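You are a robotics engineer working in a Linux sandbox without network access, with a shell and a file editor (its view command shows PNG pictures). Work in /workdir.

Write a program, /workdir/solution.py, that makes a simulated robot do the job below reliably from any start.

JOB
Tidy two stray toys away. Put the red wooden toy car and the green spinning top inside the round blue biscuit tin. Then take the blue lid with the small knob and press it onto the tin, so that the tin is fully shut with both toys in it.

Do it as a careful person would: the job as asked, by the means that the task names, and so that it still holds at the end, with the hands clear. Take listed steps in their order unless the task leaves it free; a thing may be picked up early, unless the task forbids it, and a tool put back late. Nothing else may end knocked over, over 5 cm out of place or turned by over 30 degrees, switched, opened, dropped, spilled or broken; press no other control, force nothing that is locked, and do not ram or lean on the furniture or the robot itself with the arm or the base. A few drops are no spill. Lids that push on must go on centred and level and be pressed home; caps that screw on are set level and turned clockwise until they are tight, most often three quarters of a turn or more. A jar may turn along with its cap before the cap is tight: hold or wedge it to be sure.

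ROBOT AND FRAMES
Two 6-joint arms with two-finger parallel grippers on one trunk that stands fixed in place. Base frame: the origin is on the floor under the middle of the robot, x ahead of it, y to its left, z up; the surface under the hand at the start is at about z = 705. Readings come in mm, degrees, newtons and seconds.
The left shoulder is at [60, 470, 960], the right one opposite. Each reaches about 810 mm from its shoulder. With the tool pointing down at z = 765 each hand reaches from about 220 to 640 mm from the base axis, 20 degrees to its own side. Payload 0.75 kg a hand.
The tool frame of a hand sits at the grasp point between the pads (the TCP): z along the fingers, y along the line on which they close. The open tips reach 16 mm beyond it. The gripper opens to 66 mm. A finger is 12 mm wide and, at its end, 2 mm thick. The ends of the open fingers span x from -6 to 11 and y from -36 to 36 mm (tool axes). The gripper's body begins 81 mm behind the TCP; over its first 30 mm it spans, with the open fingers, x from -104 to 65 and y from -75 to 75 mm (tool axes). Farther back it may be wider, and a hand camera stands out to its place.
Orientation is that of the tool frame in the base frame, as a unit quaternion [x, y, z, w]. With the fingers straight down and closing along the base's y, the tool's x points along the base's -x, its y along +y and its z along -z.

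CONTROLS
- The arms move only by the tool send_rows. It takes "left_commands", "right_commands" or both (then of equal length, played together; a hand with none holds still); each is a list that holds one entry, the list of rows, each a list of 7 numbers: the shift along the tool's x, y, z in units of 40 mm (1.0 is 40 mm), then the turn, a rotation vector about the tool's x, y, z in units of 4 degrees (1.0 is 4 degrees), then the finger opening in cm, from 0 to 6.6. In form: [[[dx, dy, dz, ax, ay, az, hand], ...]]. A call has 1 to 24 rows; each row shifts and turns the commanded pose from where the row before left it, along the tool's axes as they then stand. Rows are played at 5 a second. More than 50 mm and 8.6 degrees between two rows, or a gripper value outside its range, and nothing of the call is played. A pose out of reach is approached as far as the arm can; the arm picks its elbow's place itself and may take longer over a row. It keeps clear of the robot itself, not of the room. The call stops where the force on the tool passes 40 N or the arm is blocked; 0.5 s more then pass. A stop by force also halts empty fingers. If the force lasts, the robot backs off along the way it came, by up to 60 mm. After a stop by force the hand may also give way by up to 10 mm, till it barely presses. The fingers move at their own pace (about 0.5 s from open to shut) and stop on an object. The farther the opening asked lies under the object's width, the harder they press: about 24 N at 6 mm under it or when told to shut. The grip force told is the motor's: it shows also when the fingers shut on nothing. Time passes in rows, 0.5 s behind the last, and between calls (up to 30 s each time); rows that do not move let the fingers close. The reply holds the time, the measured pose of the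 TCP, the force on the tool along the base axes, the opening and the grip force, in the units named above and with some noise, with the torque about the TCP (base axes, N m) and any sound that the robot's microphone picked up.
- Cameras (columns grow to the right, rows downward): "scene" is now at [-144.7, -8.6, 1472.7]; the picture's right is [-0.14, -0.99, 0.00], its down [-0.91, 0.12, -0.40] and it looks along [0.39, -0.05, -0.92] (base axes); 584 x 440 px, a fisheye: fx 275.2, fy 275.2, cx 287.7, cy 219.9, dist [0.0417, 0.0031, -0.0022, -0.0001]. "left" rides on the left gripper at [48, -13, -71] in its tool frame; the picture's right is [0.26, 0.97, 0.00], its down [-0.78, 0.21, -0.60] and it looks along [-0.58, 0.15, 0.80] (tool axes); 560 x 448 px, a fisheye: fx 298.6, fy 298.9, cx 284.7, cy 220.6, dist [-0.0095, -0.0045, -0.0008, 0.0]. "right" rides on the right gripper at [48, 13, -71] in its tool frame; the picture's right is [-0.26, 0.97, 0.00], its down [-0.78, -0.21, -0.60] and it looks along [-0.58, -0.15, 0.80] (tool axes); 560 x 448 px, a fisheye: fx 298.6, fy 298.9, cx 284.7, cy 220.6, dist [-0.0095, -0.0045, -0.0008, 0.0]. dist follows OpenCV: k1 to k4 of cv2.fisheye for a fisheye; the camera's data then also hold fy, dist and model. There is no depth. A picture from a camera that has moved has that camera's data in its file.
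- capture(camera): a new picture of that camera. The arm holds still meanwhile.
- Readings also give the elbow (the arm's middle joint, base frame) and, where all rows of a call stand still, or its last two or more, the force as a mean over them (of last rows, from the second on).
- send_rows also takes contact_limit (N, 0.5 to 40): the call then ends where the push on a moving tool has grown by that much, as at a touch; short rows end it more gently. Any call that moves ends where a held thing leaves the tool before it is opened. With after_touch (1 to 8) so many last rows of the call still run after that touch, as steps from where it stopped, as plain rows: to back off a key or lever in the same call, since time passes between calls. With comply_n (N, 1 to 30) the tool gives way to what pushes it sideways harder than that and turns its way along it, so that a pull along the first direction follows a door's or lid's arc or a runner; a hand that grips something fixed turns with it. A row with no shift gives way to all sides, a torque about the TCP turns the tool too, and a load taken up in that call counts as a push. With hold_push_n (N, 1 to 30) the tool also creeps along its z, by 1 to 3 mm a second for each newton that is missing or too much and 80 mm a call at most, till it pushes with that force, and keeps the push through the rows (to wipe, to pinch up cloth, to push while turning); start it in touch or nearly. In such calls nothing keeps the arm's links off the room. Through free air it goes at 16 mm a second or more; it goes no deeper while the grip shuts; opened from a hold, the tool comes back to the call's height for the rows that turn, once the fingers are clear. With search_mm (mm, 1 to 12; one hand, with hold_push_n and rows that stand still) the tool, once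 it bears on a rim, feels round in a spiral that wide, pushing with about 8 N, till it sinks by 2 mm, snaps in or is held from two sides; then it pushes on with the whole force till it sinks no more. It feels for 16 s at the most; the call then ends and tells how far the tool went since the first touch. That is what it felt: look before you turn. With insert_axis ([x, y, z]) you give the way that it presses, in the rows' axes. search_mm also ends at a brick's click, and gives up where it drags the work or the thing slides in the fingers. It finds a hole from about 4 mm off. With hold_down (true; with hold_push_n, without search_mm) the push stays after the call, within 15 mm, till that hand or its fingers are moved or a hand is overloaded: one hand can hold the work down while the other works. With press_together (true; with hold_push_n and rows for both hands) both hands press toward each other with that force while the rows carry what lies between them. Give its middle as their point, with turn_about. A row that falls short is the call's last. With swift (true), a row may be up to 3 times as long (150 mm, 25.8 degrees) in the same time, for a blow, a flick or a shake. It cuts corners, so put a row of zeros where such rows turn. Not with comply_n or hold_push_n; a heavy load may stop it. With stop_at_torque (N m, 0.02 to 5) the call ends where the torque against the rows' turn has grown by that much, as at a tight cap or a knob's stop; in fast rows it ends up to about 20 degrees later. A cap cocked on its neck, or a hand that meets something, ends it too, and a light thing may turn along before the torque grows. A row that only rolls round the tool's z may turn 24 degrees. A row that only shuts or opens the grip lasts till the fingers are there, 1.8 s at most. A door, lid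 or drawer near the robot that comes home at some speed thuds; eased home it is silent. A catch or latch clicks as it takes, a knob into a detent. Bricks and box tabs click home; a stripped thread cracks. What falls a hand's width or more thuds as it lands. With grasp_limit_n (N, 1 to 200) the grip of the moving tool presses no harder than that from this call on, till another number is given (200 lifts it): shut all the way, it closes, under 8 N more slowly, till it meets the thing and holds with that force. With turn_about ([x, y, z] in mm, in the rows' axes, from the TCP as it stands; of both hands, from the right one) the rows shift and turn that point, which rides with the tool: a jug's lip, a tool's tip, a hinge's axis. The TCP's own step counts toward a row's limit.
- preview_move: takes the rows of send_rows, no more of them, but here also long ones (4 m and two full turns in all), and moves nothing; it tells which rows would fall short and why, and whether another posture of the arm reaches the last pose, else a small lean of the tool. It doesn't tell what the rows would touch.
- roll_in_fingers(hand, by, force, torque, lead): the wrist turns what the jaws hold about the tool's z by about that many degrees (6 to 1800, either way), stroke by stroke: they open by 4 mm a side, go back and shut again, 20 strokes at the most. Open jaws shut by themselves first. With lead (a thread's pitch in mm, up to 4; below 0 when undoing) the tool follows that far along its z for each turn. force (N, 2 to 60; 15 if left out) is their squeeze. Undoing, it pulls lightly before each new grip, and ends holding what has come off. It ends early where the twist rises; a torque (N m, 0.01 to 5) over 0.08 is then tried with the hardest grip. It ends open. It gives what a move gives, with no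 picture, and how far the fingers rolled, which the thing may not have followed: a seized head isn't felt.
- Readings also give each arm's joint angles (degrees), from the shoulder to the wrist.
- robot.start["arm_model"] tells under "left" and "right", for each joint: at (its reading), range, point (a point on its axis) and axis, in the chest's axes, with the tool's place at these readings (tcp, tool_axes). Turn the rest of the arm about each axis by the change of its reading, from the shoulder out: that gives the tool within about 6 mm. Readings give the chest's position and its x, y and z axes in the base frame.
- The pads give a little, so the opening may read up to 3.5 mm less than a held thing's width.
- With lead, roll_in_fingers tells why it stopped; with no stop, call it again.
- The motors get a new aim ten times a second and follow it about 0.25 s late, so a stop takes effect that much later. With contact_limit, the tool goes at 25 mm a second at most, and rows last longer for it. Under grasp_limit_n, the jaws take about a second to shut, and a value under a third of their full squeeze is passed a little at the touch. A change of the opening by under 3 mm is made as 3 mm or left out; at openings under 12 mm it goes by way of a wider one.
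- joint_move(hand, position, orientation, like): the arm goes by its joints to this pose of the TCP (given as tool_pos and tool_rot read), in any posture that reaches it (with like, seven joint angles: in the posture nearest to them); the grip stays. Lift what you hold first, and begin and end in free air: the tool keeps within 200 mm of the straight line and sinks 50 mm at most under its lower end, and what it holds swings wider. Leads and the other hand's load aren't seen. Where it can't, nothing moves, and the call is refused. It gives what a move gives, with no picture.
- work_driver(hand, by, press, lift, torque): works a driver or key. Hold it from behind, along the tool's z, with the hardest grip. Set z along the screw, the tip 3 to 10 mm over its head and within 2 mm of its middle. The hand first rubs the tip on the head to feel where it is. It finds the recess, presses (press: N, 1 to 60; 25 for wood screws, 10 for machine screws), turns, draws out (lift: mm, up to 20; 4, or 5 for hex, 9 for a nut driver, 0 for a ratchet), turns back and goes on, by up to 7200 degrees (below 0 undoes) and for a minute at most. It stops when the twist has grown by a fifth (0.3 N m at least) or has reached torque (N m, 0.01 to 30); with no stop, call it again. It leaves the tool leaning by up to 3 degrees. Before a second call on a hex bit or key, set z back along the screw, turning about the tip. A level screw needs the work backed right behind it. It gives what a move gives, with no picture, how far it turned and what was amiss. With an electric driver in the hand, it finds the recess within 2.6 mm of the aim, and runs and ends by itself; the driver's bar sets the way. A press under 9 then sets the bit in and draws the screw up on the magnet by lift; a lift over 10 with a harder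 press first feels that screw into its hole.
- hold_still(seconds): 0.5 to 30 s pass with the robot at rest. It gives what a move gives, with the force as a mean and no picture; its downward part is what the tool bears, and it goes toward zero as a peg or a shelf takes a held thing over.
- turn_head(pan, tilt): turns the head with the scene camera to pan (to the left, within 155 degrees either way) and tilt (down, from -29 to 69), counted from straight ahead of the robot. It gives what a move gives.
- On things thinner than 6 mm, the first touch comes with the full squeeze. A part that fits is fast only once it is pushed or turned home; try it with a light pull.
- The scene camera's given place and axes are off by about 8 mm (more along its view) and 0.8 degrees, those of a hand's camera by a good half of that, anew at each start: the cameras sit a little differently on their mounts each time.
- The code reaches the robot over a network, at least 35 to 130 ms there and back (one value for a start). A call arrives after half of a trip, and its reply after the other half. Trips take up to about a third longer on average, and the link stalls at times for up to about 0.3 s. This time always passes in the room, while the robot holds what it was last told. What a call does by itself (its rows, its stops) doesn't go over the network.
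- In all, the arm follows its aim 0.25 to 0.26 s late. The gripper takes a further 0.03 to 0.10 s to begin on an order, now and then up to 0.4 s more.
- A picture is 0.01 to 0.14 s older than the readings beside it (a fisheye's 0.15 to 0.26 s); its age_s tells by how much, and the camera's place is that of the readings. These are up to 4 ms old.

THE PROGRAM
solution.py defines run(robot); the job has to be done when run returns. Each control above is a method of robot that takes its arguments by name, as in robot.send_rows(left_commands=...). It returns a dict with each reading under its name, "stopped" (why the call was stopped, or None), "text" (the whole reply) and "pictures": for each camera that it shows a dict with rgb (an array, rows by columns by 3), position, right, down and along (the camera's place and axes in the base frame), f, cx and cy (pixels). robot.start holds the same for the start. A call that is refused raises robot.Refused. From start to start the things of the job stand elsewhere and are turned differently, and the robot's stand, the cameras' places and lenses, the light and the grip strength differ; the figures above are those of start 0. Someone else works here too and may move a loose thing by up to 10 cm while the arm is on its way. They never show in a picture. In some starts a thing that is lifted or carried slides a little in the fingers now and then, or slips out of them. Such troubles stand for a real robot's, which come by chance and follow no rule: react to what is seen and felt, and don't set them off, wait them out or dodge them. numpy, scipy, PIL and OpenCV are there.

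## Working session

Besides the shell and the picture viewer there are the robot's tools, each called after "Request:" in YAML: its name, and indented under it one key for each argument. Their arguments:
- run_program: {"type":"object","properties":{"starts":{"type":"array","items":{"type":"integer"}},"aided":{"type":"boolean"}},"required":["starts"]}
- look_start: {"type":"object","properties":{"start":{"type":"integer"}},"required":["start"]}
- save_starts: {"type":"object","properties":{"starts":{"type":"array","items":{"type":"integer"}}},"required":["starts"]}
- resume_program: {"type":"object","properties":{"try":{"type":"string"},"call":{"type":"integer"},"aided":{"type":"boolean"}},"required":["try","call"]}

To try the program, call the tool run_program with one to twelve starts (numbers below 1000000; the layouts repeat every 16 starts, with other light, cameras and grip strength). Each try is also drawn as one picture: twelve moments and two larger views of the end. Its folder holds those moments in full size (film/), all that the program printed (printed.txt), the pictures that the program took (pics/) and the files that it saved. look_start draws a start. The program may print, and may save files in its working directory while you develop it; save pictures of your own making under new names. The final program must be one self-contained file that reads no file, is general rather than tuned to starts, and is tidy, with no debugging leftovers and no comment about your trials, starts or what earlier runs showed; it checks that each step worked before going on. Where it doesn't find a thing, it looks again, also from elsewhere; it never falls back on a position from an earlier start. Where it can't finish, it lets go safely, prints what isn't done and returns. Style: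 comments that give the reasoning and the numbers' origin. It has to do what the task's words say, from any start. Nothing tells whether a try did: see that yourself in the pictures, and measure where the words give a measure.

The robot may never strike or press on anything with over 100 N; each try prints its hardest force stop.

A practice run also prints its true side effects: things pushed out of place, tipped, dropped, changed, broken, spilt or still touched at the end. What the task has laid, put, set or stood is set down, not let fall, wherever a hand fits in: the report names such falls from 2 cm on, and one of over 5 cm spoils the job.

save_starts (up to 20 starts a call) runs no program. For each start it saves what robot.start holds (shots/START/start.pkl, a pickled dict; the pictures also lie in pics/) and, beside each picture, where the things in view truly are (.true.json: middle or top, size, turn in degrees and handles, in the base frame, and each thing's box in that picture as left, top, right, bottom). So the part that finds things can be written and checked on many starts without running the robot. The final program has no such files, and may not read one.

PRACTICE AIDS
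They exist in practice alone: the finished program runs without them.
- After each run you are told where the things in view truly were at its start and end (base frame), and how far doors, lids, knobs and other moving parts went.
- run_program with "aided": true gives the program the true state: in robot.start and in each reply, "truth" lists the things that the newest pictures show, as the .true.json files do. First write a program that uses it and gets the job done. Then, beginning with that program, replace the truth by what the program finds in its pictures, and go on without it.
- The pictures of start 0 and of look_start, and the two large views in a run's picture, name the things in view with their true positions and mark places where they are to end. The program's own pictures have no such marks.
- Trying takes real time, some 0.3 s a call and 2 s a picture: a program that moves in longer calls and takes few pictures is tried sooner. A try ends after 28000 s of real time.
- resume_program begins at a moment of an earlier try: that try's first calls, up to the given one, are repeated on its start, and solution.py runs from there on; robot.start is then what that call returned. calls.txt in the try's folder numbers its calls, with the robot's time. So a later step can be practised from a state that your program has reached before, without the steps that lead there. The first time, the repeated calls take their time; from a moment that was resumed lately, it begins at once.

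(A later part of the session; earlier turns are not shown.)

```bash
cd /workdir && cat src/p1_geom.py src/p2_vision.py
```

```text
"""Put the red toy car and the green spinning top into the biscuit tin and press its lid on.

The arms' readings are off by degrees, so the program first calibrates them on the tin, the lid
and its own fingers. Each thing is then found by fitting a model of its outline to a picture, and
is measured again from close by just before it is taken. The lid is steered onto the tin while the
other hand's camera watches both. Lengths are in mm, angles in radians, forces in N.
"""
from itertools import product

import cv2
import numpy as np
from scipy.ndimage import gaussian_filter1d, map_coordinates
from scipy.spatial.distance import cdist
from scipy.spatial.transform import Rotation

DEG = np.pi / 180
UP = np.array([0., 0., 1.])
TABLE = 705.                    # height of the table top, from the task


# ---------------------------------------------------------------- geometry

def unit(v):
    v = np.asarray(v, float)
    return v / np.maximum(np.linalg.norm(v, axis=-1, keepdims=True), 1e-12)


def rot_x(a):
    c, s = np.cos(a), np.sin(a)
    return np.array([[1, 0, 0], [0, c, -s], [0, s, c]])


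def rot_y(a):
    c, s = np.cos(a), np.sin(a)
    return np.array([[c, 0, s], [0, 1, 0], [-s, 0, c]])


def rot_z(a):
    c, s = np.cos(a), np.sin(a)
    return np.array([[c, -s, 0], [s, c, 0], [0, 0, 1]])


def rot_exp(vector):
    return cv2.Rodrigues(np.array(vector, float))[0]


def rot_log(R):
    return Rotation.from_matrix(R).as_rotvec()


def bearing(v):
    return np.arctan2(v[1], v[0])


def heading(angle):
    return np.array([np.cos(angle), np.sin(angle), 0.])


def flat_distance(a, b):
    return np.linalg.norm((np.asarray(a) - b)[..., :2], axis=-1)


class Pose:
    """A frame: its origin p and its axes, the columns of R. The planner also stacks many in one."""

    def __init__(self, p=(0, 0, 0), R=np.eye(3)):
        self.p, self.R = np.array(p, float), np.array(R, float)

    def __matmul__(self, other):
        return Pose(self.p + self.R @ other.p, self.R @ other.R)

    def inverse(self):
        return Pose(-self.p @ self.R, self.R.T)

    def to_world(self, X):
        return np.asarray(X, float) @ self.R.T + self.p

    def to_local(self, X):
        return (np.asarray(X, float) - self.p) @ self.R

    def moved(self, shift, turn=(0, 0, 0)):
        """Shifted, and turned about its own origin, both in the outer frame's axes."""
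        return Pose(self.p + shift, rot_exp(turn) @ self.R)

    def toward(self, other, part):
        return self.moved(part * (other.p - self.p), part * rot_log(other.R @ self.R.T))

    def angle_to(self, other):
        return np.linalg.norm(rot_log(other.R @ self.R.T))


def robust_solve(residuals, x, prior, noise, outlier, rounds=3):
    """Gauss-Newton with Cauchy weights on the residuals and a zero-mean Gaussian prior on x."""
    x = np.array(x, float)
    for _ in range(rounds):
        r = residuals(x)
        J = np.array([(residuals(x + d) - r) / 1e-4 for d in 1e-4 * np.eye(len(x))]).T
        w = 1 / (1 + (r / outlier) ** 2) / noise ** 2
        x -= np.linalg.solve(J.T @ (J * w[:, None]) + np.diag(prior ** -2.),
                             J.T @ (w * r) + x * prior ** -2.)
    return x


# ---------------------------------------------------------------- arm kinematics
# Link lengths and joint ranges are those of robot.start["arm_model"], without its fixed third
# joint. The left arm mirrors the right one.

MIRROR = {'right': 1, 'left': -1}
UPPER_ARM, UPPER_SKEW = np.hypot(300, 60), np.arctan2(60, 300)
FOREARM, WRIST_TO_TCP = 300., 199.7
# The ranges less 8 degrees; the elbow stays 15 degrees and the wrist 12 degrees from straight.
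JOINT_LOW = np.array([-167, -96, 26, -167, 12, -167]) * DEG
JOINT_HIGH = np.array([167, 68, 170, 167, 118, 167]) * DEG
TOOL_AXES = np.array([[0., 0, 1], [0, 1, 0], [-1, 0, 0]])   # of a hand that points ahead


def shoulder(side):
    return np.array([60., -470. * MIRROR[side], 960.])


def forward(side, q):
    """The tool's pose at the joint angles q."""
    m, rise = MIRROR[side], q[1] + UPPER_SKEW
    base = rot_z(m * q[0])
    forearm = base @ rot_y(q[1] + q[2] - np.pi / 2)
    elbow = shoulder(side) + base @ [UPPER_ARM * np.sin(rise), 0, UPPER_ARM * np.cos(rise)]
    R = forearm @ rot_x(m * q[3]) @ rot_y(q[4]) @ rot_x(m * q[5]) @ TOOL_AXES
    return Pose(elbow + FOREARM * forearm[:, 0] + WRIST_TO_TCP * R[:, 2], R)


def inverse(side, tool):
    """Joint angles for a tool pose, elbow up and wrist bent down; the elbow straight if too far."""
    m = MIRROR[side]
    wrist = tool.p - WRIST_TO_TCP * tool.R[..., 2] - shoulder(side)
    x, y, z = wrist.T
    cos_bend = (x * x + y * y + z * z - UPPER_ARM ** 2 - FOREARM ** 2) / (2 * UPPER_ARM * FOREARM)
    bend, azimuth = np.arccos(np.clip(cos_bend, -1, 1)), np.arctan2(y, x)
    rise = (np.arctan2(np.hypot(x, y), z)
            - np.arctan2(FOREARM * np.sin(bend), UPPER_ARM + FOREARM * np.cos(bend)))
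    forearm = Rotation.from_euler('ZY', np.stack([azimuth, rise + bend - np.pi / 2], -1))
    M = forearm.inv().as_matrix() @ tool.R @ TOOL_AXES.T
    return np.stack([m * azimuth, rise - UPPER_SKEW, bend + UPPER_SKEW,
                     m * np.arctan2(M[..., 1, 0], -M[..., 2, 0]), np.arccos(np.clip(M[..., 0, 0], -1, 1)),
                     m * np.arctan2(M[..., 0, 1], M[..., 0, 2])], -1)


def in_reach(side, tool):
    """Inside the joints' ranges, and far enough from a straight elbow or wrist to be steered."""
    q = inverse(side, tool)
    return ((q > JOINT_LOW) & (q < JOINT_HIGH)).all(-1)


def joint_angles(side, reply):
    """The joints' readings, which are rounded to 0.1 degree, made finer by that of the TCP."""
    q = np.delete(reply[side + '_joint angles'], 2) * DEG
    p = forward(side, q).p
    J = np.array([(forward(side, q + d).p - p) / 1e-4 for d in 1e-4 * np.eye(6)]).T
    return q + J.T @ np.linalg.solve(J @ J.T + 150 ** 2 * np.eye(3), reply[side + '_tool_pos'] - p)


def tool_axes(azimuth, lean=0., roll=0.):
    """A hand that points down, its fingertips swung out toward the azimuth by lean."""
    return rot_z(azimuth) @ rot_y(np.pi / 2 - lean) @ rot_x(roll) @ TOOL_AXES


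# ---------------------------------------------------------------- models of the things
# All sizes were measured in calibrated close-up pictures.

TIN_RADIUS, TIN_HEIGHT = 98.5, 83.8
LID_RADIUS, LID_SKIRT, KNOB_WIDTH, KNOB_HEIGHT = 99.9, 13., 20., 34.
# The car's side outline (x toward its nose, z up), the half width of its body, and its wheels.
CAR_PROFILE = np.array([(-61.3, 9), (61.3, 9), (61.3, 26.5), (30.8, 35), (14.2, 59.5), (-30.2, 59.5),
                        (-48.8, 36), (-61.3, 30)])
CAR_HALF_WIDTH, WHEEL_X, WHEEL_RADIUS, WHEEL_OUTSIDE = 18.8, 36., 16., 31.
# The top's two green parts as (radius, distance along its axis from the middle of the white band).
TOP_CONE = np.array([(24, 2.2), (21.2, 7), (16, 15), (8.3, 23), (0, 31.3)])
TOP_STEM = np.array([(0, -41.7), (4.1, -41.7), (4.1, -12), (21, -5.5), (24, -2.2)])
TOP_RADIUS, TOP_TILT, TOP_HEIGHT = 25., 29.5 * DEG, 22.5
# Sections through a finger: z, least and greatest x, thickness from its pad outward (tool axes).
FINGER = np.array([(-81, -24, 24, 31), (-54, -30, 31, 31), (-39, -24, 25, 28), (-24, -18, 18, 22),
                   (-4, -11, 14, 12), (16, -4, 9, 3)], float)
# Three straight edges of a finger that its hand's camera sees in outline, and the way out of it.
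FINGER_EDGES = [((-1.7, -.1, 15.8), (7.6, -.1, 15.8), (0, -1, 1)),
                ((-1.7, -.1, 15.8), (-18.2, 4.5, -30), (-1, -1, 0)),
                ((7.6, 3.4, 15.8), (15.3, 17.6, -20), (1, 1, 0))]


class Shape:
    """A solid as samples of its edges, in rows of point, tangent, two face normals and way out.

    An edge is in outline where just one of its faces is turned to the eye. solid(X) tells what
    fills the points X: 0 nothing, 1 the thing's own tint, 2 another colour. rests are the poses,
    over the surface under it, in which the thing can lie. skin are points all over its surface.
    """

    def __init__(self, tint, edges, solid, skin=(), rests=(Pose(),)):
        self.tint, self.edges, self.solid, self.rests = tint, np.vstack(edges), solid, rests
        self.skin = np.vstack([np.zeros((0, 3)), *skin])
        points = self.edges[:, :3]
        self.middle = (points.min(0) + points.max(0)) / 2
        self.radius = np.linalg.norm(points - self.middle, axis=1).max()

    def outline(self, eye):
        sight = eye - self.edges[:, :3]
        first, second = ((sight * self.edges[:, k:k + 3]).sum(1) > 0 for k in (6, 9))
        return self.edges[first != second]


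def circle(radius, z, step=6.):
    angle = np.linspace(0, 2 * np.pi, int(2 * np.pi * radius / step) + 1, endpoint=False)
    return np.c_[radius * np.cos(angle), radius * np.sin(angle), 0 * angle + z]


def straight_edge(a, b, first, second, out, step=3.):
    a, b = np.array(a, float), np.array(b, float)
    count = max(1, round(np.linalg.norm(b - a) / step))
    return np.array([[*(a + (b - a) * (k + .5) / count), *unit(b - a), *first, *second, *out]
                     for k in range(count)])


def turned_edges(profile, around):
    """Edges of a body of revolution about z. An end off the axis is a border of its paint."""
    angle = np.arange(around) * 2 * np.pi / around
    half = np.pi / around

    def ring(v, shift=0.):
        return np.c_[v[0] * np.cos(angle + shift), v[0] * np.sin(angle + shift), 0 * angle + v[1]]

    profile = np.array(profile, float)
    along = unit(np.diff(profile, axis=0))
    normal = np.c_[along[:, 1], -along[:, 0]]
    tangent, rows = ring((1, 0), np.pi / 2), []
    for k, (a, b) in enumerate(zip(profile, profile[1:])):
        if k and along[k] @ normal[k - 1] < 0:      # only convex corners can be in outline
            rows.append(np.hstack([ring(a), tangent, ring(normal[k - 1]), ring(normal[k]),
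                                   ring(normal[k - 1] + normal[k])])[::max(1, int(20 / a[0]))])
        count = max(1, round(np.linalg.norm(b - a) / 3)) if a[1] != b[1] else 0
        for j in range(count):
            rows.append(np.hstack([ring(a + (b - a) * (j + .5) / count), ring(along[k]),
                                   ring(normal[k], -half), ring(normal[k], half), ring(normal[k])]))
    for k, way in ((0, -1), (-1, 1)):
        if profile[k, 0] > 0:
            rows.append(np.hstack([ring(profile[k]), tangent, ring(normal[k]), 0 * tangent,
                                   ring(way * along[k])]))
    return rows


def tin_shape():
    def solid(X):
        r = np.hypot(X[..., 0], X[..., 1])
        return (r < TIN_RADIUS - 1) & (r > TIN_RADIUS - 6) & (X[..., 2] < TIN_HEIGHT - 1)
    profile = [(0, 0), (TIN_RADIUS, 0), (TIN_RADIUS, TIN_HEIGHT), (0, TIN_HEIGHT)]
    skin = [circle(TIN_RADIUS - 1, TIN_HEIGHT + 1), *(circle(TIN_RADIUS - 1, z, 12) for z in (15, 50))]
    return Shape('blue', turned_edges(profile, 160), solid, skin)


def lid_shape():
    def solid(X):
        return ((np.hypot(X[..., 0], X[..., 1]) < LID_RADIUS - 1)
                & (abs(X[..., 2] - LID_SKIRT / 2) < LID_SKIRT / 2 - 1))
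    profile = [(0, 0), (LID_RADIUS, 0), (LID_RADIUS, LID_SKIRT), (0, LID_SKIRT)]
    skin = [circle(LID_RADIUS, 0, 12), circle(LID_RADIUS, LID_SKIRT, 12), circle(60, LID_SKIRT, 20),
            circle(KNOB_WIDTH / 2, KNOB_HEIGHT)]
    return Shape('blue', turned_edges(profile, 160), solid, skin)


def car_shape():
    corners = np.insert(CAR_PROFILE, 1, 0, axis=1)
    along = unit(np.roll(corners, -1, 0) - corners)
    normal = np.c_[along[:, 2], along[:, 1], -along[:, 0]]
    across, rows = np.array([0., 1, 0]), []
    for k, a in enumerate(corners):
        b = corners[(k + 1) % len(corners)]
        for side in (across, -across):
            rows.append(straight_edge(a + CAR_HALF_WIDTH * side, b + CAR_HALF_WIDTH * side,
                                      normal[k], side, normal[k] + side))
        if along[k] @ normal[k - 1] < 0:
            rows.append(straight_edge(a - CAR_HALF_WIDTH * across, a + CAR_HALF_WIDTH * across,
                                      normal[k - 1], normal[k], normal[k - 1] + normal[k]))
    roof = CAR_PROFILE[:1:-1]

    def solid(X):
        x, y, z = X[..., 0], abs(X[..., 1]), X[..., 2]
        body = ((y < CAR_HALF_WIDTH) & (z > CAR_PROFILE[0, 1])
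                & (z < np.interp(x, roof[:, 0], roof[:, 1], left=-1, right=-1)))
        wheel = ((y < WHEEL_OUTSIDE) & (y > CAR_HALF_WIDTH)
                 & (np.hypot(abs(x) - WHEEL_X, z - WHEEL_RADIUS) < WHEEL_RADIUS))
        return body + 2 * wheel
    rests = (Pose(), Pose((0, 0, WHEEL_OUTSIDE), rot_x(90 * DEG)),
             Pose((0, 0, WHEEL_OUTSIDE), rot_x(-90 * DEG)),
             Pose((0, 0, CAR_PROFILE[:, 1].max()), rot_x(180 * DEG)))
    wheels = [circle(WHEEL_RADIUS, y, 8)[:, [0, 2, 1]] + (x, 0, WHEEL_RADIUS)
              for x in (-WHEEL_X, WHEEL_X) for y in (-WHEEL_OUTSIDE, WHEEL_OUTSIDE)]
    return Shape('red', rows, solid, [np.vstack(rows)[::3, :3], *wheels], rests)


def top_shape():
    profile = np.vstack([TOP_STEM[1:], TOP_CONE])

    def solid(X):
        z = X[..., 2]
        inside = np.hypot(X[..., 0], X[..., 1]) < np.interp(z, profile[:, 1], profile[:, 0], 0, 0)
        return inside * (1 + (abs(z) < TOP_CONE[0, 1]))
    # It lies on its rim and its stem, or on the flank of its cone.
    rests = (Pose((0, 0, TOP_HEIGHT), rot_y(TOP_TILT - 90 * DEG)),
             Pose((0, 0, 21), rot_y(-130 * DEG)))
    return Shape('green', turned_edges(TOP_CONE, 48) + turned_edges(TOP_STEM, 48), solid,
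                 [circle(r, z) for r, z in (*profile, (4.1, -27), (TOP_RADIUS, 0))], rests)


def fingers_shape(opening):
    rows = []
    for sign in (1, -1):
        for a, b, out in FINGER_EDGES:
            a, b, out = (np.array(v) * (1, sign, 1) for v in (a, b, out))
            pad = (0, sign * opening / 2, 0)
            rows.append(straight_edge(a + pad, b + pad, (1, 0, 0), (0, 0, 0), out, 1.5))

    def solid(X):       # grown by 3 mm: it masks what the fingers may hide
        x, y, z = X[..., 0], abs(X[..., 1]) - opening / 2, X[..., 2]
        low, high, thick = (np.interp(z, FINGER[:, 0], FINGER[:, k]) for k in (1, 2, 3))
        return (z < 19) & (x > low - 3) & (x < high + 3) & (y > -3) & (y < thick + 3)
    return Shape('dark', rows, solid)


TIN, LID, CAR, TOP = tin_shape(), lid_shape(), car_shape(), top_shape()


class Thing:
    """A shape at a pose; score (0 to 1) is the part of its outline that a picture bore out."""

    def __init__(self, shape, pose, score=0.):
        self.shape, self.pose, self.score = shape, pose, score

    @property
    def p(self):
        return self.pose.p

    @property
    def middle(self):
        return self.pose.to_world(self.shape.middle)

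    @property
    def skin(self):
        return self.pose.to_world(self.shape.skin)

    def solid(self, X):
        return self.shape.solid(self.pose.to_local(X))


# ---------------------------------------------------------------- pictures

class View:
    """A picture with its camera, and its colours as they compare with those of the table."""

    def __init__(self, picture, side=None, q=None, opening=None):
        self.side, self.q = side, q
        self.told = Pose(picture['position'], Rotation.from_matrix(
            np.array([picture['right'], picture['down'], picture['along']], float).T).as_matrix())
        self.focal = np.array([picture['f'], picture.get('fy', picture['f'])])
        self.centre = np.array([picture['cx'], picture['cy']])
        self.lens = np.r_[picture.get('dist', np.zeros(4))[::-1], 1]
        self.fingers = Thing(fingers_shape(opening), Pose()) if side else None
        self.mount = forward(side, q).inverse() @ self.told if side else self.told
        self.correct(np.zeros(12))

        # Light and colour cast vary, so all colours are divided by that of the yellowish wood.
        rgb = np.asarray(picture['rgb'], np.float32)
        r, g, b = rgb.transpose(2, 0, 1)
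        wood = (b < .8 * g) & (r > .85 * g) & (r < 1.5 * g) & (g > 25)
        r, g, b = (rgb / (np.median(rgb[wood], axis=0) if wood.any() else (150, 130, 70))
                   ).transpose(2, 0, 1)
        # Each tint is nought on wood in any shade; red and green are nought on grey and white too.
        red = .86 * r - g + .14 * b
        self.tints = {'red': red, 'green': -red, 'blue': b - g, 'dark': -g}
        self.light = cv2.blur((r + g) / 2, (3, 3))
        self.hues = {k: cv2.blur(v, (3, 3)) / (self.light + .1) for k, v in self.tints.items()}
        self.wood = np.float32((abs(self.hues['red']) < .2) & (self.hues['blue'] < .28)
                               & (self.light > .25))

    def correct(self, errors):
        """Set the camera where it truly is, given six joint offsets and its error on the mount."""
        self.camera = self.mount.moved(errors[6:9], errors[9:] * DEG)
        if self.side:
            self.fingers.pose = forward(self.side, self.q + errors[:6] * DEG)
            self.camera = self.fingers.pose @ self.camera

    def pixels(self, X):
        local = self.camera.to_local(X)
        across = np.maximum(np.hypot(local[..., 0], local[..., 1]), 1e-9)
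        angle = np.arctan2(across, local[..., 2])
        stretch = angle * np.polyval(self.lens, angle ** 2) / across
        return local[..., :2] * stretch[..., None] * self.focal + self.centre

    def rays(self, uv):
        m = (np.asarray(uv, float) - self.centre) / self.focal
        angle = bent = np.maximum(np.linalg.norm(m, axis=-1, keepdims=True), 1e-9)
        for _ in range(6):
            angle = bent / np.polyval(self.lens, angle ** 2)
        return np.concatenate([m * np.sin(angle) / bent, np.cos(angle)], -1) @ self.camera.R.T

    def at_height(self, uv, z):
        ray = self.rays(uv)
        return self.camera.p + ray * (z - self.camera.p[2]) / np.minimum(ray[..., 2:], -1e-3)

    def in_frame(self, uv):
        """Inside the picture and short of the fisheye's black corners."""
        size = np.array(self.light.shape[::-1])
        return (((uv > 2) & (uv < size - 3)).all(-1)
                & (np.linalg.norm(uv - size / 2, axis=-1) < .55 * size[0]))

    @staticmethod
    def sample(image, uv):
        return map_coordinates(image, [uv[..., 1], uv[..., 0]], np.float32, order=1, mode='nearest')

    def visible(self, X, others=()):
        """Whether the points X are in the picture, and not behind the fingers or other things."""
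        seen = self.in_frame(self.pixels(X))
        back = unit(self.camera.p - X)[:, None]
        for thing in others:
            seen &= ~thing.solid(X[:, None] + back * np.arange(8, 260, 4.)[:, None]).any(1)
        if self.fingers:
            near = self.camera.p - back * np.arange(15, 130, 3.)[:, None]
            seen &= ~self.fingers.solid(near).any(1)
        return seen


# ---------------------------------------------------------------- fitting outlines

def find_edges(view, thing, reach, others=()):
    """Look across the thing's expected outline, reach pixels each way, for its true edge.

    Gives the outline's points (thing's frame), the edge pixels found, the outline's normals in
    the picture and the number of points that ought to show (half of the outline at least).
    """
    edges = thing.shape.outline(thing.pose.to_local(view.camera.p))
    X = thing.pose.to_world(edges[:, :3])
    tangent, out = edges[:, 3:6] @ thing.pose.R.T, edges[:, 12:] @ thing.pose.R.T
    if thing is view.fingers:
        seen = view.in_frame(view.pixels(X))
    else:
        seen = view.visible(X + .7 * unit(out), [thing, *others])
    points, X, tangent, out = edges[seen, :3], X[seen], tangent[seen], out[seen]
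    uv = view.pixels(X)
    along = unit(view.pixels(X + .1 * tangent) - uv)
    normal = np.c_[along[:, 1], -along[:, 0]]
    normal *= np.sign(((view.pixels(X + .1 * out) - uv) * normal).sum(1))[:, None]

    tint = thing.shape.tint
    offsets = np.arange(-reach - 3, reach + 3.1, .5)
    line = uv[:, None] + normal[:, None] * offsets[:, None]
    profile = sum(view.sample(view.tints[tint], line + k * along[:, None]) for k in (-1, 0, 1)) / 3
    drop = -gaussian_filter1d(profile, 2, axis=1, order=1)
    inside, outside = line - 2.5 * normal[:, None], line + 2.5 * normal[:, None]
    if tint == 'dark':                  # the fingers are told only from the wood
        plausible = (view.sample(view.wood, outside) > .5) & (
            view.sample(view.light, inside) < .75 * view.sample(view.light, outside))
    else:
        hue = view.sample(view.hues[tint], inside)
        plausible = (hue > .13) & (view.sample(view.hues[tint], outside) < .65 * hue)
    merit = drop * plausible / (1 + (offsets / reach) ** 2)
    merit[:, 1:-1] *= (drop[:, 1:-1] >= drop[:, :-2]) & (drop[:, 1:-1] >= drop[:, 2:])
    row, peak = np.arange(len(uv)), 6 + merit[:, 6:-6].argmax(1)
    before, best, after = (drop[row, peak + k] for k in (-1, 0, 1))
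    fine = np.clip(.5 * (after - before) / np.maximum(2 * best - before - after, 1e-9), -1, 1)
    found = uv + normal * (offsets[peak] + .5 * fine)[:, None]
    good = (merit[row, peak] > .004) & view.in_frame(found)
    return points[good], found[good], normal[good], max(len(uv), len(edges) / 2)


def misses(view, pose, edges):
    """How far, in pixels, the outline at this pose lies outside the edges that were found."""
    points, found, normal, _ = edges
    return ((view.pixels(pose.to_world(points)) - found) * normal).sum(1)


# How far a thing may be from where it was expected: x, y, z in mm, then turns in degrees.
RESTING = np.array([40, 40, 2, .5, .5, 40])     # on its surface, seen by a calibrated camera
ROUGH = np.array([40, 40, 12, 3, 3, 40])        # the same before the calibration
LOOSE = np.array([6, 6, 6, 8, 8, 8])            # in the fingers, or resting on something else


def fit(views, thing, slack=RESTING, reaches=(10, 6, 3, 2), others=()):
    """The thing moved so that its outline lies on the edges in these views."""
    def placed(x):
        turn = x[3:] * DEG
        if thing.shape is not CAR:      # a round thing's spin would pass for shrinking: leave it out
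            axis = thing.pose.R[:, 2]
            turned = rot_exp(turn) @ axis
            turn = unit(np.cross(axis, turned)) * 2 * np.arcsin(np.linalg.norm(turned - axis) / 2)
        return Thing(thing.shape, thing.pose.moved(x[:3], turn))

    def residuals(x):
        pose = placed(x).pose
        return np.concatenate([misses(v, pose, e) for v, e in zip(views, edges)])

    x = np.zeros(6)
    for reach in reaches:
        edges = [find_edges(v, placed(x), reach, others) for v in views]
        x = robust_solve(residuals, x, slack, 1., reach / 4, 2)
    score = (abs(residuals(x)) < 1.5).sum() / sum(e[3] for e in edges)
    return Thing(thing.shape, thing.pose.moved(x[:3], x[3:] * DEG), score)


# ---------------------------------------------------------------- searching a picture

def find_round(view, shape, floor=TABLE, near=None, within=160., slack=RESTING, others=()):
    """The tin or the lid, standing at the height floor; None if the picture doesn't show it.

    The picture is mapped onto the plane of the thing's upper face. There the lid is a blue disc
    and the tin's mouth a metal-grey one; the best matches of such a disc are fitted.
    """
    radius, height = (TIN_RADIUS, TIN_HEIGHT) if shape is TIN else (LID_RADIUS, LID_SKIRT)
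    step = 6.
    x, y = np.meshgrid(np.arange(60, 860, step), np.arange(-720, 720, step), indexing='ij')
    plane = np.stack([x, y, 0 * x + floor + height], -1)
    uv = view.pixels(plane)
    blue, light = view.sample(view.hues['blue'], uv), view.sample(view.light, uv)
    # The blue hue is 0.3 to 0.8 on bare metal and 1.0 to 1.7 on the paint.
    match = (blue > .25) & (blue < .9) & (light > .15) if shape is TIN else blue > .9
    match[match] = view.visible(plane[match], others)
    r = step * np.hypot(*np.ogrid[-22:23, -22:23])
    disc, ring = r < radius - 5, (r > radius + 5) & (r < radius + 30)
    merit = cv2.filter2D(np.float32(match), -1, np.float32(disc / disc.sum() - ring / ring.sum()),
                         borderType=cv2.BORDER_CONSTANT)
    merit[(x < 160) | (x > 760)] = 0
    if near is not None:
        merit[flat_distance(plane, near) > within] = 0
    best = None
    for _ in range(3):
        peak = np.unravel_index(merit.argmax(), merit.shape)
        if merit[peak] < .28:
            break
        merit[flat_distance(plane, plane[peak]) < 80] = 0
        wide = view.focal[0] * 25 / np.linalg.norm(plane[peak] - view.camera.p)     # 25 mm
        thing = fit([view], Thing(shape, Pose(plane[peak] - height * UP)), slack,
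                    (round(wide), round(wide * .7), round(wide * .4) + 1, 4, 2), others)
        face = thing.pose.to_world(shape.edges[::5, :3] * (.6, .6, 0) + height * UP)
        hue = view.sample(view.hues['blue'], view.pixels(face[view.visible(face, others)]))
        painted = (hue > .9).sum() > len(hue) / 2
        if painted == (shape is LID) and thing.score > (best.score if best else .5):
            best = thing
    return best


def stencil(view, thing, uv):
    """For a grid of pixels: 1 where the thing's own tint would show, -1 in a margin round that."""
    depth = np.linalg.norm(thing.middle - view.camera.p) + np.linspace(-1, 1, 48) * thing.shape.radius
    filled = thing.solid(view.camera.p + view.rays(uv)[..., None, :] * depth[:, None])
    drawn = np.float32(np.take_along_axis(filled, (filled > 0).argmax(-1)[..., None], -1)[..., 0] == 1)
    return 2 * drawn - cv2.dilate(drawn, np.ones((5, 5), np.uint8))


def white_band(view, thing, others):
    """The part of the top's band that shows pale; this tells it from green blocks and rings."""
    out = unit(circle(TOP_RADIUS, 0, 2)) @ thing.pose.R.T
    X = thing.p + TOP_RADIUS * out
    facing = ((out * unit(view.camera.p - X)).sum(1) > .4) & view.visible(X + out, others)
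    uv = view.pixels(X[facing])
    green, blue = view.sample(view.hues['green'], uv), view.sample(view.hues['blue'], uv)
    return ((green < .25) & (blue > .1) & (blue < .7)).sum() / max(len(uv), 12)


def match_toy(view, shape, spot, floor, tinted, slack, others):
    """The toy as it best explains the tinted pixels round a spot, with its score.

    Stencils of the toy, turned every way, are slid over the picture; the best are fitted.
    """
    scale = np.linalg.norm(spot - view.camera.p) / view.focal[0]        # mm per pixel
    grid = np.arange(-29, 30) * shape.radius / 14 / scale
    uv = view.pixels(spot) + np.stack(np.meshgrid(grid, grid), -1)
    under = view.at_height(uv, spot[2])
    seen = view.visible(under.reshape(-1, 3), others).reshape(under.shape[:2])
    patch = view.sample(tinted, uv) > .5
    glare = (view.sample(view.light, uv) > .8) & (view.sample(view.hues['blue'], uv) > .15) & ~patch
    image = np.float32((2 * patch - 1) * seen)
    best = Thing(shape, Pose())
    for rest in shape.rests:
        guesses = [Thing(shape, Pose(floor * UP, rot_z(yaw)) @ rest) for yaw in np.arange(0, 360, 30) * DEG]
        for thing in guesses:
            thing.pose.p[:2] += (spot - thing.middle)[:2]
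            kernel = stencil(view, thing, uv[11:-11, 11:-11])
            merit = cv2.filter2D(image, -1, kernel / abs(kernel).sum(), borderType=cv2.BORDER_CONSTANT)
            thing.pose.p += under.reshape(-1, 3)[merit.argmax()] - spot
            thing.score = merit.max()
        for thing in sorted(guesses, key=lambda guess: -guess.score)[:4]:
            if thing.score < .4:
                break
            wide = max(2, round(6 / scale))
            thing = fit([view], thing, slack, (wide, wide, max(2, wide // 2), 2), others)
            kernel = stencil(view, thing, uv)
            hit = (kernel > 0) & seen & patch
            missed = seen & np.where(patch, kernel < 0, kernel > 0)
            overlap = hit.sum() / max(hit.sum() + missed.sum() - .6 * (missed & glare).sum(),
                                      .6 * (kernel > 0).sum(), 1)
            thing.score = (2 * overlap + thing.score) / 3 - .03 * (rest is not shape.rests[0])
            if shape is TOP:
                thing.score *= .6 + .4 * min(1, 1.5 * white_band(view, thing, others))
            best = max(best, thing, key=lambda t: t.score)
        if best.score > .85:
            break
    return best


def find_toy(view, shape, floor=TABLE, near=None, within=160., slack=RESTING, others=()):
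    """The car or the top, lying at the height floor; None if the picture doesn't show it."""
    # The car's red hue is 0.5 to 0.8, the top's green one 0.2 to 0.5; blue paint has some too.
    tinted = (view.hues[shape.tint] > (.35 if shape is CAR else .15)) & (view.hues['blue'] < .6)
    _, _, stats, middles = cv2.connectedComponentsWithStats(np.uint8(tinted))
    best = None
    for count, middle in zip(stats[1:, cv2.CC_STAT_AREA], middles[1:]):
        spot = view.at_height(middle, floor + 25)
        area = count * (np.linalg.norm(spot - view.camera.p) / view.focal[0]) ** 2
        big_enough = count > 25 and 1 < area / (1500 if shape is CAR else 350) < 20
        on_table = 180 < spot[0] < 720 and abs(spot[1]) < 620
        if big_enough and on_table and (near is None or flat_distance(spot, near) < within):
            thing = match_toy(view, shape, spot, floor, np.float32(tinted), slack, others)
            if thing.score > (best.score if best else .7):
                best = thing
    return best


def find(view, shape, **where):
    return (find_round if shape in (TIN, LID) else find_toy)(view, shape, **where)
```

```bash
cd /workdir && cat src/p3_arm.py src/p4_plan.py
```

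```text
# ---------------------------------------------------------------- moving an arm

OPEN = 66.
CRUISE = TABLE + 150            # with the TCP this high, the hand and its load clear the tin
# A joint trails its command by about this much either way (a little under what was measured).
FRICTION = np.array([.07, .75, .35, .03, .12, .03]) * DEG
LEVER = np.array([550, 550, 350, 200, 200, 100])        # about how far from each joint the tips are
# In a hand camera's picture, the fingers leave the part round this ray free (camera axes).
CLEAR_RAY = unit([0, -.38, 1])


class Setback(Exception):
    """A step didn't go as planned; it can be begun again."""


class Arm:
    """One arm with its hand and camera. Its methods take true poses, not those that it reads."""

    def __init__(self, robot, side):
        self.robot, self.side = robot, side
        self.errors = np.zeros(12)      # as View.correct takes them
        self.read(robot.start)
        self.aim, self.grip = forward(side, self.q), OPEN       # what it was last told
        self.sag = np.zeros(6)          # by how much the joints miss their command, friction apart
        self.way = np.zeros(6)          # -1 to 1: the way each joint last moved
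        self.mount = View(robot.start['pictures'][side], side, self.q, OPEN).mount

    def read(self, reply):
        self.q = joint_angles(self.side, reply)
        self.opening = reply[self.side + '_opening']
        self.force = np.array(reply[self.side + '_contact_force'])

    @property
    def pose(self):
        return forward(self.side, self.q + self.errors[:6] * DEG)

    def send(self, aims):
        """Command these poses, one a row."""
        for first in range(0, len(aims), 24):
            rows = []
            for aim in aims[first:first + 24]:
                step, self.aim = self.aim.inverse() @ aim, aim
                rows.append(np.r_[step.p / 40, rot_log(step.R) / (4 * DEG), self.grip / 10].tolist())
            reply = self.robot.send_rows(**{self.side + '_commands': [rows]})
            self.read(reply)
            if reply['stopped']:        # the command is then set to where the arm has got to
                self.aim, self.way = forward(self.side, self.q), np.zeros(6)
                raise Setback(reply['stopped'])

    def follow(self, path, free=True):
        """Go through these true joint angles, one a row. In free air the sag is learnt anew."""
        q, aims = self.q, [self.aim]
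        for wanted in np.array(path) - self.errors[:6] * DEG:
            self.way, q = np.clip(self.way + (wanted - q) / (.05 * DEG), -1, 1), wanted
            last, aim = aims[-1], forward(self.side, wanted + self.sag + FRICTION * self.way)
            # A row may be 50 mm and 8.6 degrees at most.
            count = int(max(np.linalg.norm(aim.p - last.p) / 49, last.angle_to(aim) / (8.5 * DEG))) + 1
            aims += [last.toward(aim, (k + 1) / count) for k in range(count)]
        self.send(aims[1:] + aims[-1:])
        if free:
            self.sag = np.clip(inverse(self.side, self.aim) - self.q - FRICTION * self.way,
                               -3 * DEG, 3 * DEG)

    def line(self, goal, step=20., free=True):
        """Go straight to a pose, by step mm a row."""
        start = self.pose
        count = int(max(np.linalg.norm(goal.p - start.p) / step, start.angle_to(goal) / (5 * DEG))) + 1
        self.follow([inverse(self.side, start.toward(goal, (k + 1) / count)) for k in range(count)], free)

    def swing(self, goal, step=35.):
        """Go to a pose with all joints turning evenly, easing in and out; the way bows upward."""
        start, end = self.q + self.errors[:6] * DEG, inverse(self.side, goal)
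        poses = [forward(self.side, start + (end - start) * k / 8) for k in range(9)]
        rows = sum(max(np.linalg.norm(a.p - b.p) / step, a.angle_to(b) / (7 * DEG))
                   for a, b in zip(poses, poses[1:]))
        speed = np.r_[.5, np.ones(int(rows)), .5]
        self.follow([start + (end - start) * t for t in np.cumsum(speed) / speed.sum()])

    def settle(self, goal, tolerance=1.5, rounds=4):
        """Work off what friction has left of the way to a pose; 1 degree counts as 1.5 mm."""
        wanted = inverse(self.side, goal)
        for _ in range(rounds):
            pose, q = self.pose, self.q + self.errors[:6] * DEG
            if max(np.linalg.norm(goal.p - pose.p), pose.angle_to(goal) / DEG * 1.5) < tolerance:
                break
            # A joint that is nearly there is left alone: it would only jump past its place.
            self.follow([np.where(abs(wanted - q) * LEVER > tolerance / 3, wanted, q)])

    def nudge(self, point, goal, step=2., free=True):
        """Bring a point that rides with the tool to a goal a few mm away, to about 0.3 mm.

        The elbow sticks and then jumps by 2 mm, so it is left at rest in the middle of its
        friction, and the waist, the shoulder and the wrist's bend do the work.
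        """
        q, joints = self.q + self.errors[:6] * DEG, np.eye(6)[[0, 1, 4]]
        now = forward(self.side, q).to_world(point)
        J = np.array([(forward(self.side, q + 1e-4 * d).to_world(point) - now) / 1e-4 for d in joints]).T
        change = np.linalg.solve(J, goal - now) @ joints
        count = int(np.linalg.norm(goal - now) / step) + 1
        self.way[2] = 0
        self.follow([q + change * (k + 1) / count for k in range(count)], free)

    def set_grip(self, opening):
        self.grip = opening
        self.send([self.aim] * 5)     # the fingers take up to a second

    def cruising(self, pose):
        """The pose at cruising height over this one, drawn in or tipped a little if it must be."""
        pose = pose.moved(max(0, CRUISE - pose.p[2]) * UP)
        out = heading(bearing(pose.p - shoulder(self.side)))
        for back, tip in sorted(product(range(0, 81, 5), range(-20, 21, 5)), key=lambda c: c[0] + 3 * abs(c[1])):
            near = pose.moved(-back * out, tip * DEG * np.cross(out, UP))
            if in_reach(self.side, near):
                return near
        return pose

    def rise(self):
        if self.pose.p[2] < CRUISE - 10:
            self.line(self.cruising(self.pose))

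    def look(self):
        picture = self.robot.capture(camera=self.side)['pictures'][self.side]
        view = View(picture, self.side, self.q, self.opening)
        view.correct(self.errors)
        return view

    def viewpoint(self, target, distance, lean=0., roll=0.):
        """A pose from which the camera has the target in clear view, leaning more if it must."""
        azimuth = bearing(target - shoulder(self.side))
        for more in np.arange(0, 50, 4) * DEG:
            R = tool_axes(azimuth, lean + more, roll)
            pose = Pose(target - R @ self.mount.to_world(distance * CLEAR_RAY), R)
            if in_reach(self.side, pose):
                return pose
        return None


# ---------------------------------------------------------------- calibration

# Likely sizes of an arm's errors: joint offsets (degrees), camera shift (mm) and turn (degrees).
ERROR_SIZES = np.array([.7, .6, .7, 3, 2, 3, 6, 6, 8, .45, .45, .45])


def calibrate(arms, sightings):
    """Find the arms' errors from (view, thing) pairs: the tin or the lid as each view showed it.

    The errors are those with which all views agree on one tin and one lid, standing on the table,
    and show the fingers where they are. Gives the two things and the worst score of a sighting.
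    """
    views = list({id(view): view for view, _ in sightings}.values())
    middle = {shape: np.median([t.p for _, t in sightings if t.shape is shape], axis=0)
              for shape in (TIN, LID)}
    for view in views:
        view.correct(arms[view.side].errors)

    def apply(x):
        for k, arm in enumerate(arms.values()):
            arm.errors = x[12 * k:12 * k + 12].copy()
        for view in views:
            view.correct(arms[view.side].errors)
        return {shape: Thing(shape, Pose((*middle[shape][:2] + x[k:k + 2], TABLE)))
                for shape, k in ((TIN, 24), (LID, 26))}

    def residuals(x):
        things = apply(x)
        return np.concatenate([misses(v, things[t.shape].pose, e) for (v, t), e in zip(sightings, edges)]
                              + [misses(v, v.fingers.pose, e) for v, e in zip(views, finger_edges)])

    x = np.r_[(*(arm.errors for arm in arms.values()), np.zeros(4))]
    prior = np.r_[ERROR_SIZES, ERROR_SIZES, [50] * 4]
    edges = [find_edges(view, t, 2) for view, t in sightings]
    for reach in (30, 30, 20, 10, 5, 3, 2):
        things = apply(x)
        if reach <= 5:
            edges = [find_edges(view, things[t.shape], reach, [things[TIN]] * (t.shape is LID))
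                     for view, t in sightings]
        finger_edges = [find_edges(view, view.fingers, reach) for view in views]
        x = robust_solve(residuals, x, prior, 2., reach / 4, 2)
    things = apply(x)
    scores = [(abs(misses(v, things[t.shape].pose, e)) < 1.5).sum() / e[3] / t.score
              for (v, t), e in zip(sightings, edges)]
    return things[TIN], things[LID], min(scores)


# ---------------------------------------------------------------- choosing where to take and put

TIN_FLOOR = TABLE + 2
# Boxes round the hand behind its fingers (tool axes): rail, camera, bracket and wrist.
HAND = np.array([[(-32, -75, -115), (28, 75, -75)], [(25, -28, -85), (65, 28, -58)],
                 [(-106, -25, -130), (-30, 25, -81)], [(-35, -35, -240), (35, 35, -100)]], float)
HAND_CORNERS = np.array([corner for box in HAND for corner in product(*box.T)])
PAD_MIDDLE = 2.5        # the pads' middle line lies this far along the tool's x
RUN_UP = 45.            # the last look at a thing is taken this far before the grasp
PLAY = 8.               # the fingers open by this much to let go: there is little room in the tin


def hand_room(tools, opening, points):
    """For each of a stack of tool poses, the least distance between the hand and some points."""
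    X = np.float32((points - tools.p[:, None]) @ tools.R).transpose(2, 0, 1)
    x, y, z = X[0], abs(X[1]) - opening / 2, X[2]
    low, high, thick = (np.interp(z, FINGER[:, 0], FINGER[:, k]) for k in (1, 2, 3))
    parts = [(X, box[0], box[1]) for box in HAND]
    parts.append(((x, y, z), (low, 0, FINGER[0, 0]), (high, thick, FINGER[-1, 0])))
    squares = [sum((v - np.clip(v, a, b)) ** 2 for v, a, b in zip(*part)) for part in parts]
    return np.sqrt(np.min(squares, axis=(0, 2), initial=1e4))


def floor_room(tools, opening, floor):
    """The hand's heights over a floor. A tip's light touch does no harm, so tips count 6 mm more."""
    tips = np.array([(x, sign * (opening / 2 + FINGER[-1, 3]), FINGER[-1, 0])
                     for x in FINGER[-1, 1:3] for sign in (1, -1)])
    up = tools.R[:, 2]
    return tools.p[:, 2] - floor + np.minimum((up @ tips.T).min(1) + 6, (up @ HAND_CORNERS.T).min(1))


def crowding(room, wanted=11.):
    """The cost of having little room. Aims and models together are good to about 4 mm."""
    return .3 * np.maximum(0, wanted - room) ** 2 + 100 * (room < 3)


def lean_of(R):
    return np.arccos(np.clip(-R[..., 2, 2], -1, 1))


def cheapest(tools, costs, more, margin=0.):
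    """Add the slow part of the cost, more(tools), to the poses that may come within margin of the best."""
    total, order = np.full(len(costs), np.inf), np.argsort(costs)
    for first in range(0, len(order), 200):
        some = order[first:first + 200]
        if costs[some[0]] > min(total.min() + margin, 100):
            break
        total[some] = costs[some] + more(Pose(tools.p[some], tools.R[some]))
    return total


def clutter(views, middle, known):
    """Points on the other toys round a spot: where no view shows anything but strong colour."""
    steps = np.arange(-120, 121, 4.)
    X = np.array([(middle[0] + x, middle[1] + y, TABLE + 10) for x in steps for y in steps])
    taken, free = np.zeros((2, len(X)), bool)
    for view in views:
        uv, seen = view.pixels(X), view.visible(X - 8 * UP, known) & view.visible(X, known)
        red, blue = view.sample(view.hues['red'], uv), view.sample(view.hues['blue'], uv)
        coloured = (abs(red) > .25) | (blue > .7) | (blue < -.5)
        taken, free = taken | (seen & coloured), free | (seen & ~coloured)
    solid = cv2.morphologyEx(np.uint8(taken & ~free).reshape(len(steps), -1), cv2.MORPH_OPEN,
                             np.ones((3, 3), np.uint8))
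    return X[solid.ravel() > 0][::2] + 10 * UP


class Grasp:
    """A way to take a toy: the arm, the tool's pose in the toy's frame and the width held."""

    def __init__(self, side, tool, width, cost):
        self.side, self.tool, self.width, self.cost = side, tool, width, cost


def pinches(toy):
    """Where the toy can be pinched: middle, directions, width and costs (toy's frame)."""
    if toy.shape is CAR:        # between its wheels: by its flanks or, on its side, by roof and floor
        if abs(toy.pose.R[2, 1]) < .7:
            return [((-3, 0, 36), np.array([[0., 1, 0]]), 2 * CAR_HALF_WIDTH, np.zeros(1))]
        return [((-5, 0, 34), np.array([[0., 0, 1]]), 50.5, np.zeros(1))]
    # The top is taken across its band, as squarely as the arm can.
    level = bearing(toy.pose.R.T @ np.cross(toy.pose.R[:, 2], UP))
    round_it, skew = np.array(list(product(range(-36, 37, 6), range(-18, 19, 6)))).T
    lines = Rotation.from_euler('ZY', np.c_[level + round_it * DEG, skew * DEG]).as_matrix()[..., 0]
    return [((0, 0, 0), lines, 2 * TOP_RADIUS, .04 * skew ** 2)]


def grasps(toy, side, fixed, loose):
    """The ways for one arm to take a toy; fixed and loose are points on things to keep clear of."""
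    fixed = fixed[np.linalg.norm(fixed - toy.p, axis=1) < 190]
    wheels = toy.skin[abs(toy.shape.skin[:, 1]) == WHEEL_OUTSIDE]
    found = []
    for middle, lines, width, costs in pinches(toy):
        k, sign, swing, shallow = np.array(list(product(
            range(len(lines)), (1, -1), range(-56, 57, 4), (0, 4, 8, 11)))).T
        y = lines[k] @ toy.pose.R.T * sign[:, None]
        z = Rotation.from_rotvec(y * swing[:, None] * DEG).apply(unit(y * y[:, 2:] - UP))
        R = np.stack([np.cross(y, z), y, z], -1)
        tools = Pose(toy.pose.to_world(middle) - PAD_MIDDLE * R[..., 0] - shallow[:, None] * z, R)
        cost = (costs[k] + 6 * lean_of(R) + 6 * abs(y[:, 2]) + .05 * shallow ** 2
                + crowding(floor_room(tools, OPEN, TABLE) - 1, 10)
                + 100 * ~(in_reach(side, tools) & in_reach(side, Pose(tools.p - RUN_UP * z, R))))

        def more(some):
            room = np.minimum(hand_room(some, OPEN, fixed),
                              hand_room(Pose(some.p - RUN_UP * some.R[..., 2], some.R), OPEN, fixed))
            return (crowding(room) + crowding(hand_room(some, width, wheels) + 3, 8)
                    + crowding(hand_room(some, OPEN, loose) + 3, 10))
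        cost = cheapest(tools, cost, more, 8)
        found += [Grasp(side, toy.pose.inverse() @ Pose(tools.p[i], R[i]), width, cost[i])
                  for i in np.flatnonzero(cost < min(cost.min() + 12, 100))]
    return found


def setting_down(side, shape, held, width, tin, inside):
    """The best pose of the tool for letting a toy go in the tin, and its cost.

    held is the toy's pose in the hand, and inside are the things that lie in the tin already.
    """
    off, lean, roll = np.array([o for o in product((-40, -20, 0, 20, 40), range(0, 37, 5),
                                                   range(-165, 166, 15)) if o[1] or not o[0]]).T * DEG
    azimuth = bearing(tin.p - shoulder(side))
    R = Rotation.from_euler('ZYX', np.c_[azimuth + off, np.pi / 2 - lean, roll]).as_matrix() @ TOOL_AXES
    up = R[:, 2] @ held.R       # in the toy's axes
    askew = np.arccos(np.clip(np.max([up @ rest.R[2] for rest in shape.rests], axis=0), -1, 1))
    if shape is TOP:            # it may lie with any part of its rim down
        askew = np.min([abs(np.arcsin(up[:, 2]) - np.arcsin(rest.R[2, 2])) for rest in shape.rests], axis=0)
    keep = askew < (18 if shape is CAR else 45) * DEG
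    R, cost = R[keep], 6 * lean[keep] + (25 if shape is CAR else 6) * askew[keep]
    skin = (shape.skin - shape.middle) @ (R @ held.R).transpose(0, 2, 1)

    # Spots for the toy's middle. The car goes to one side, so that the top has room on the other.
    if shape is CAR and not inside:
        along, beside = unit((R @ held.R)[:, None, :2, 0]), np.array([[0, 1], [-1, 0]])
        r, ahead = np.array(list(product((-34, -28, -22, 22, 28, 34), (-8, 0, 8)))).T[..., None]
        spots, cost = r * along @ beside + ahead * along, cost[:, None] + .3 * (34 - abs(r.T))
    else:
        spots = np.vstack([circle(r, 0, 14)[:, :2] for r in (20, 32, 44, 56)])
        spots, cost = np.broadcast_to(spots, (len(R), *spots.shape)), cost[:, None]
    outline = spots[:, :, None] + skin[:, None, ::2, :2]
    cost = cost + crowding(TIN_RADIUS - 2 - np.linalg.norm(outline, axis=-1).max(-1))
    others = np.vstack([np.zeros((0, 3)), *(thing.skin for thing in inside)])
    if inside:
        plan = np.ones((320, 320), np.uint8)        # the tin from above, a mm a pixel
        for thing in inside:
            cv2.fillConvexPoly(plan, cv2.convexHull(np.int32((thing.skin - tin.p)[:, 1::-1] + 160)), 0)
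        free = cv2.distanceTransform(plan, cv2.DIST_L2, 5)
        cost = cost + crowding(free[tuple(np.int32(outline + 160).T)].min(0).T, 9)

    # The toy is let go a little over the floor only where the hand lacks room.
    turn, spot, gap = np.array([(*index, gap) for index in np.argwhere(cost < 40) for gap in (0, 6, 12)],
                               int).reshape(-1, 3).T
    if not len(turn):
        return None, np.inf
    middle = np.c_[tin.p[:2] + spots[turn, spot], TIN_FLOOR + gap - skin[..., 2].min(1)[turn]]
    tools = Pose(middle - R[turn] @ held.to_world(shape.middle), R[turn])
    cost = (cost[turn, spot] + .8 * gap + crowding(floor_room(tools, width + PLAY, TIN_FLOOR), 8)
            + 100 * ~(in_reach(side, tools) & in_reach(side, Pose(tools.p + 100 * UP, tools.R))))
    fixed = np.vstack([tin.skin[tin.skin[:, 2] > TABLE + 60], others[others[:, 2] > TABLE + 28][::2]])
    cost = cheapest(tools, cost, lambda some: crowding(np.minimum(
        *(hand_room(Pose(some.p + up * UP, some.R), width + PLAY, fixed) for up in (0, 35)))))
    best = cost.argmin()
    return Pose(tools.p[best], tools.R[best]), cost[best]


def choose_grasp(toy, tin, inside, fixed, loose):
    """The grasp that is best for taking the toy and for setting it down; None if there is none."""
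    best, least, tried = None, 100., {side: [] for side in MIRROR}
    for grasp in sorted((g for side in MIRROR for g in grasps(toy, side, fixed, loose)),
                        key=lambda g: g.cost):
        like = tried[grasp.side]
        if grasp.cost < least - 3 and len(like) < 6 and all(grasp.tool.angle_to(t) > 9 * DEG for t in like):
            like.append(grasp.tool)
            cost = grasp.cost + setting_down(grasp.side, toy.shape, grasp.tool.inverse(), grasp.width,
                                             tin, inside)[1]
            if cost < least:
                best, least = grasp, cost
    return best
```

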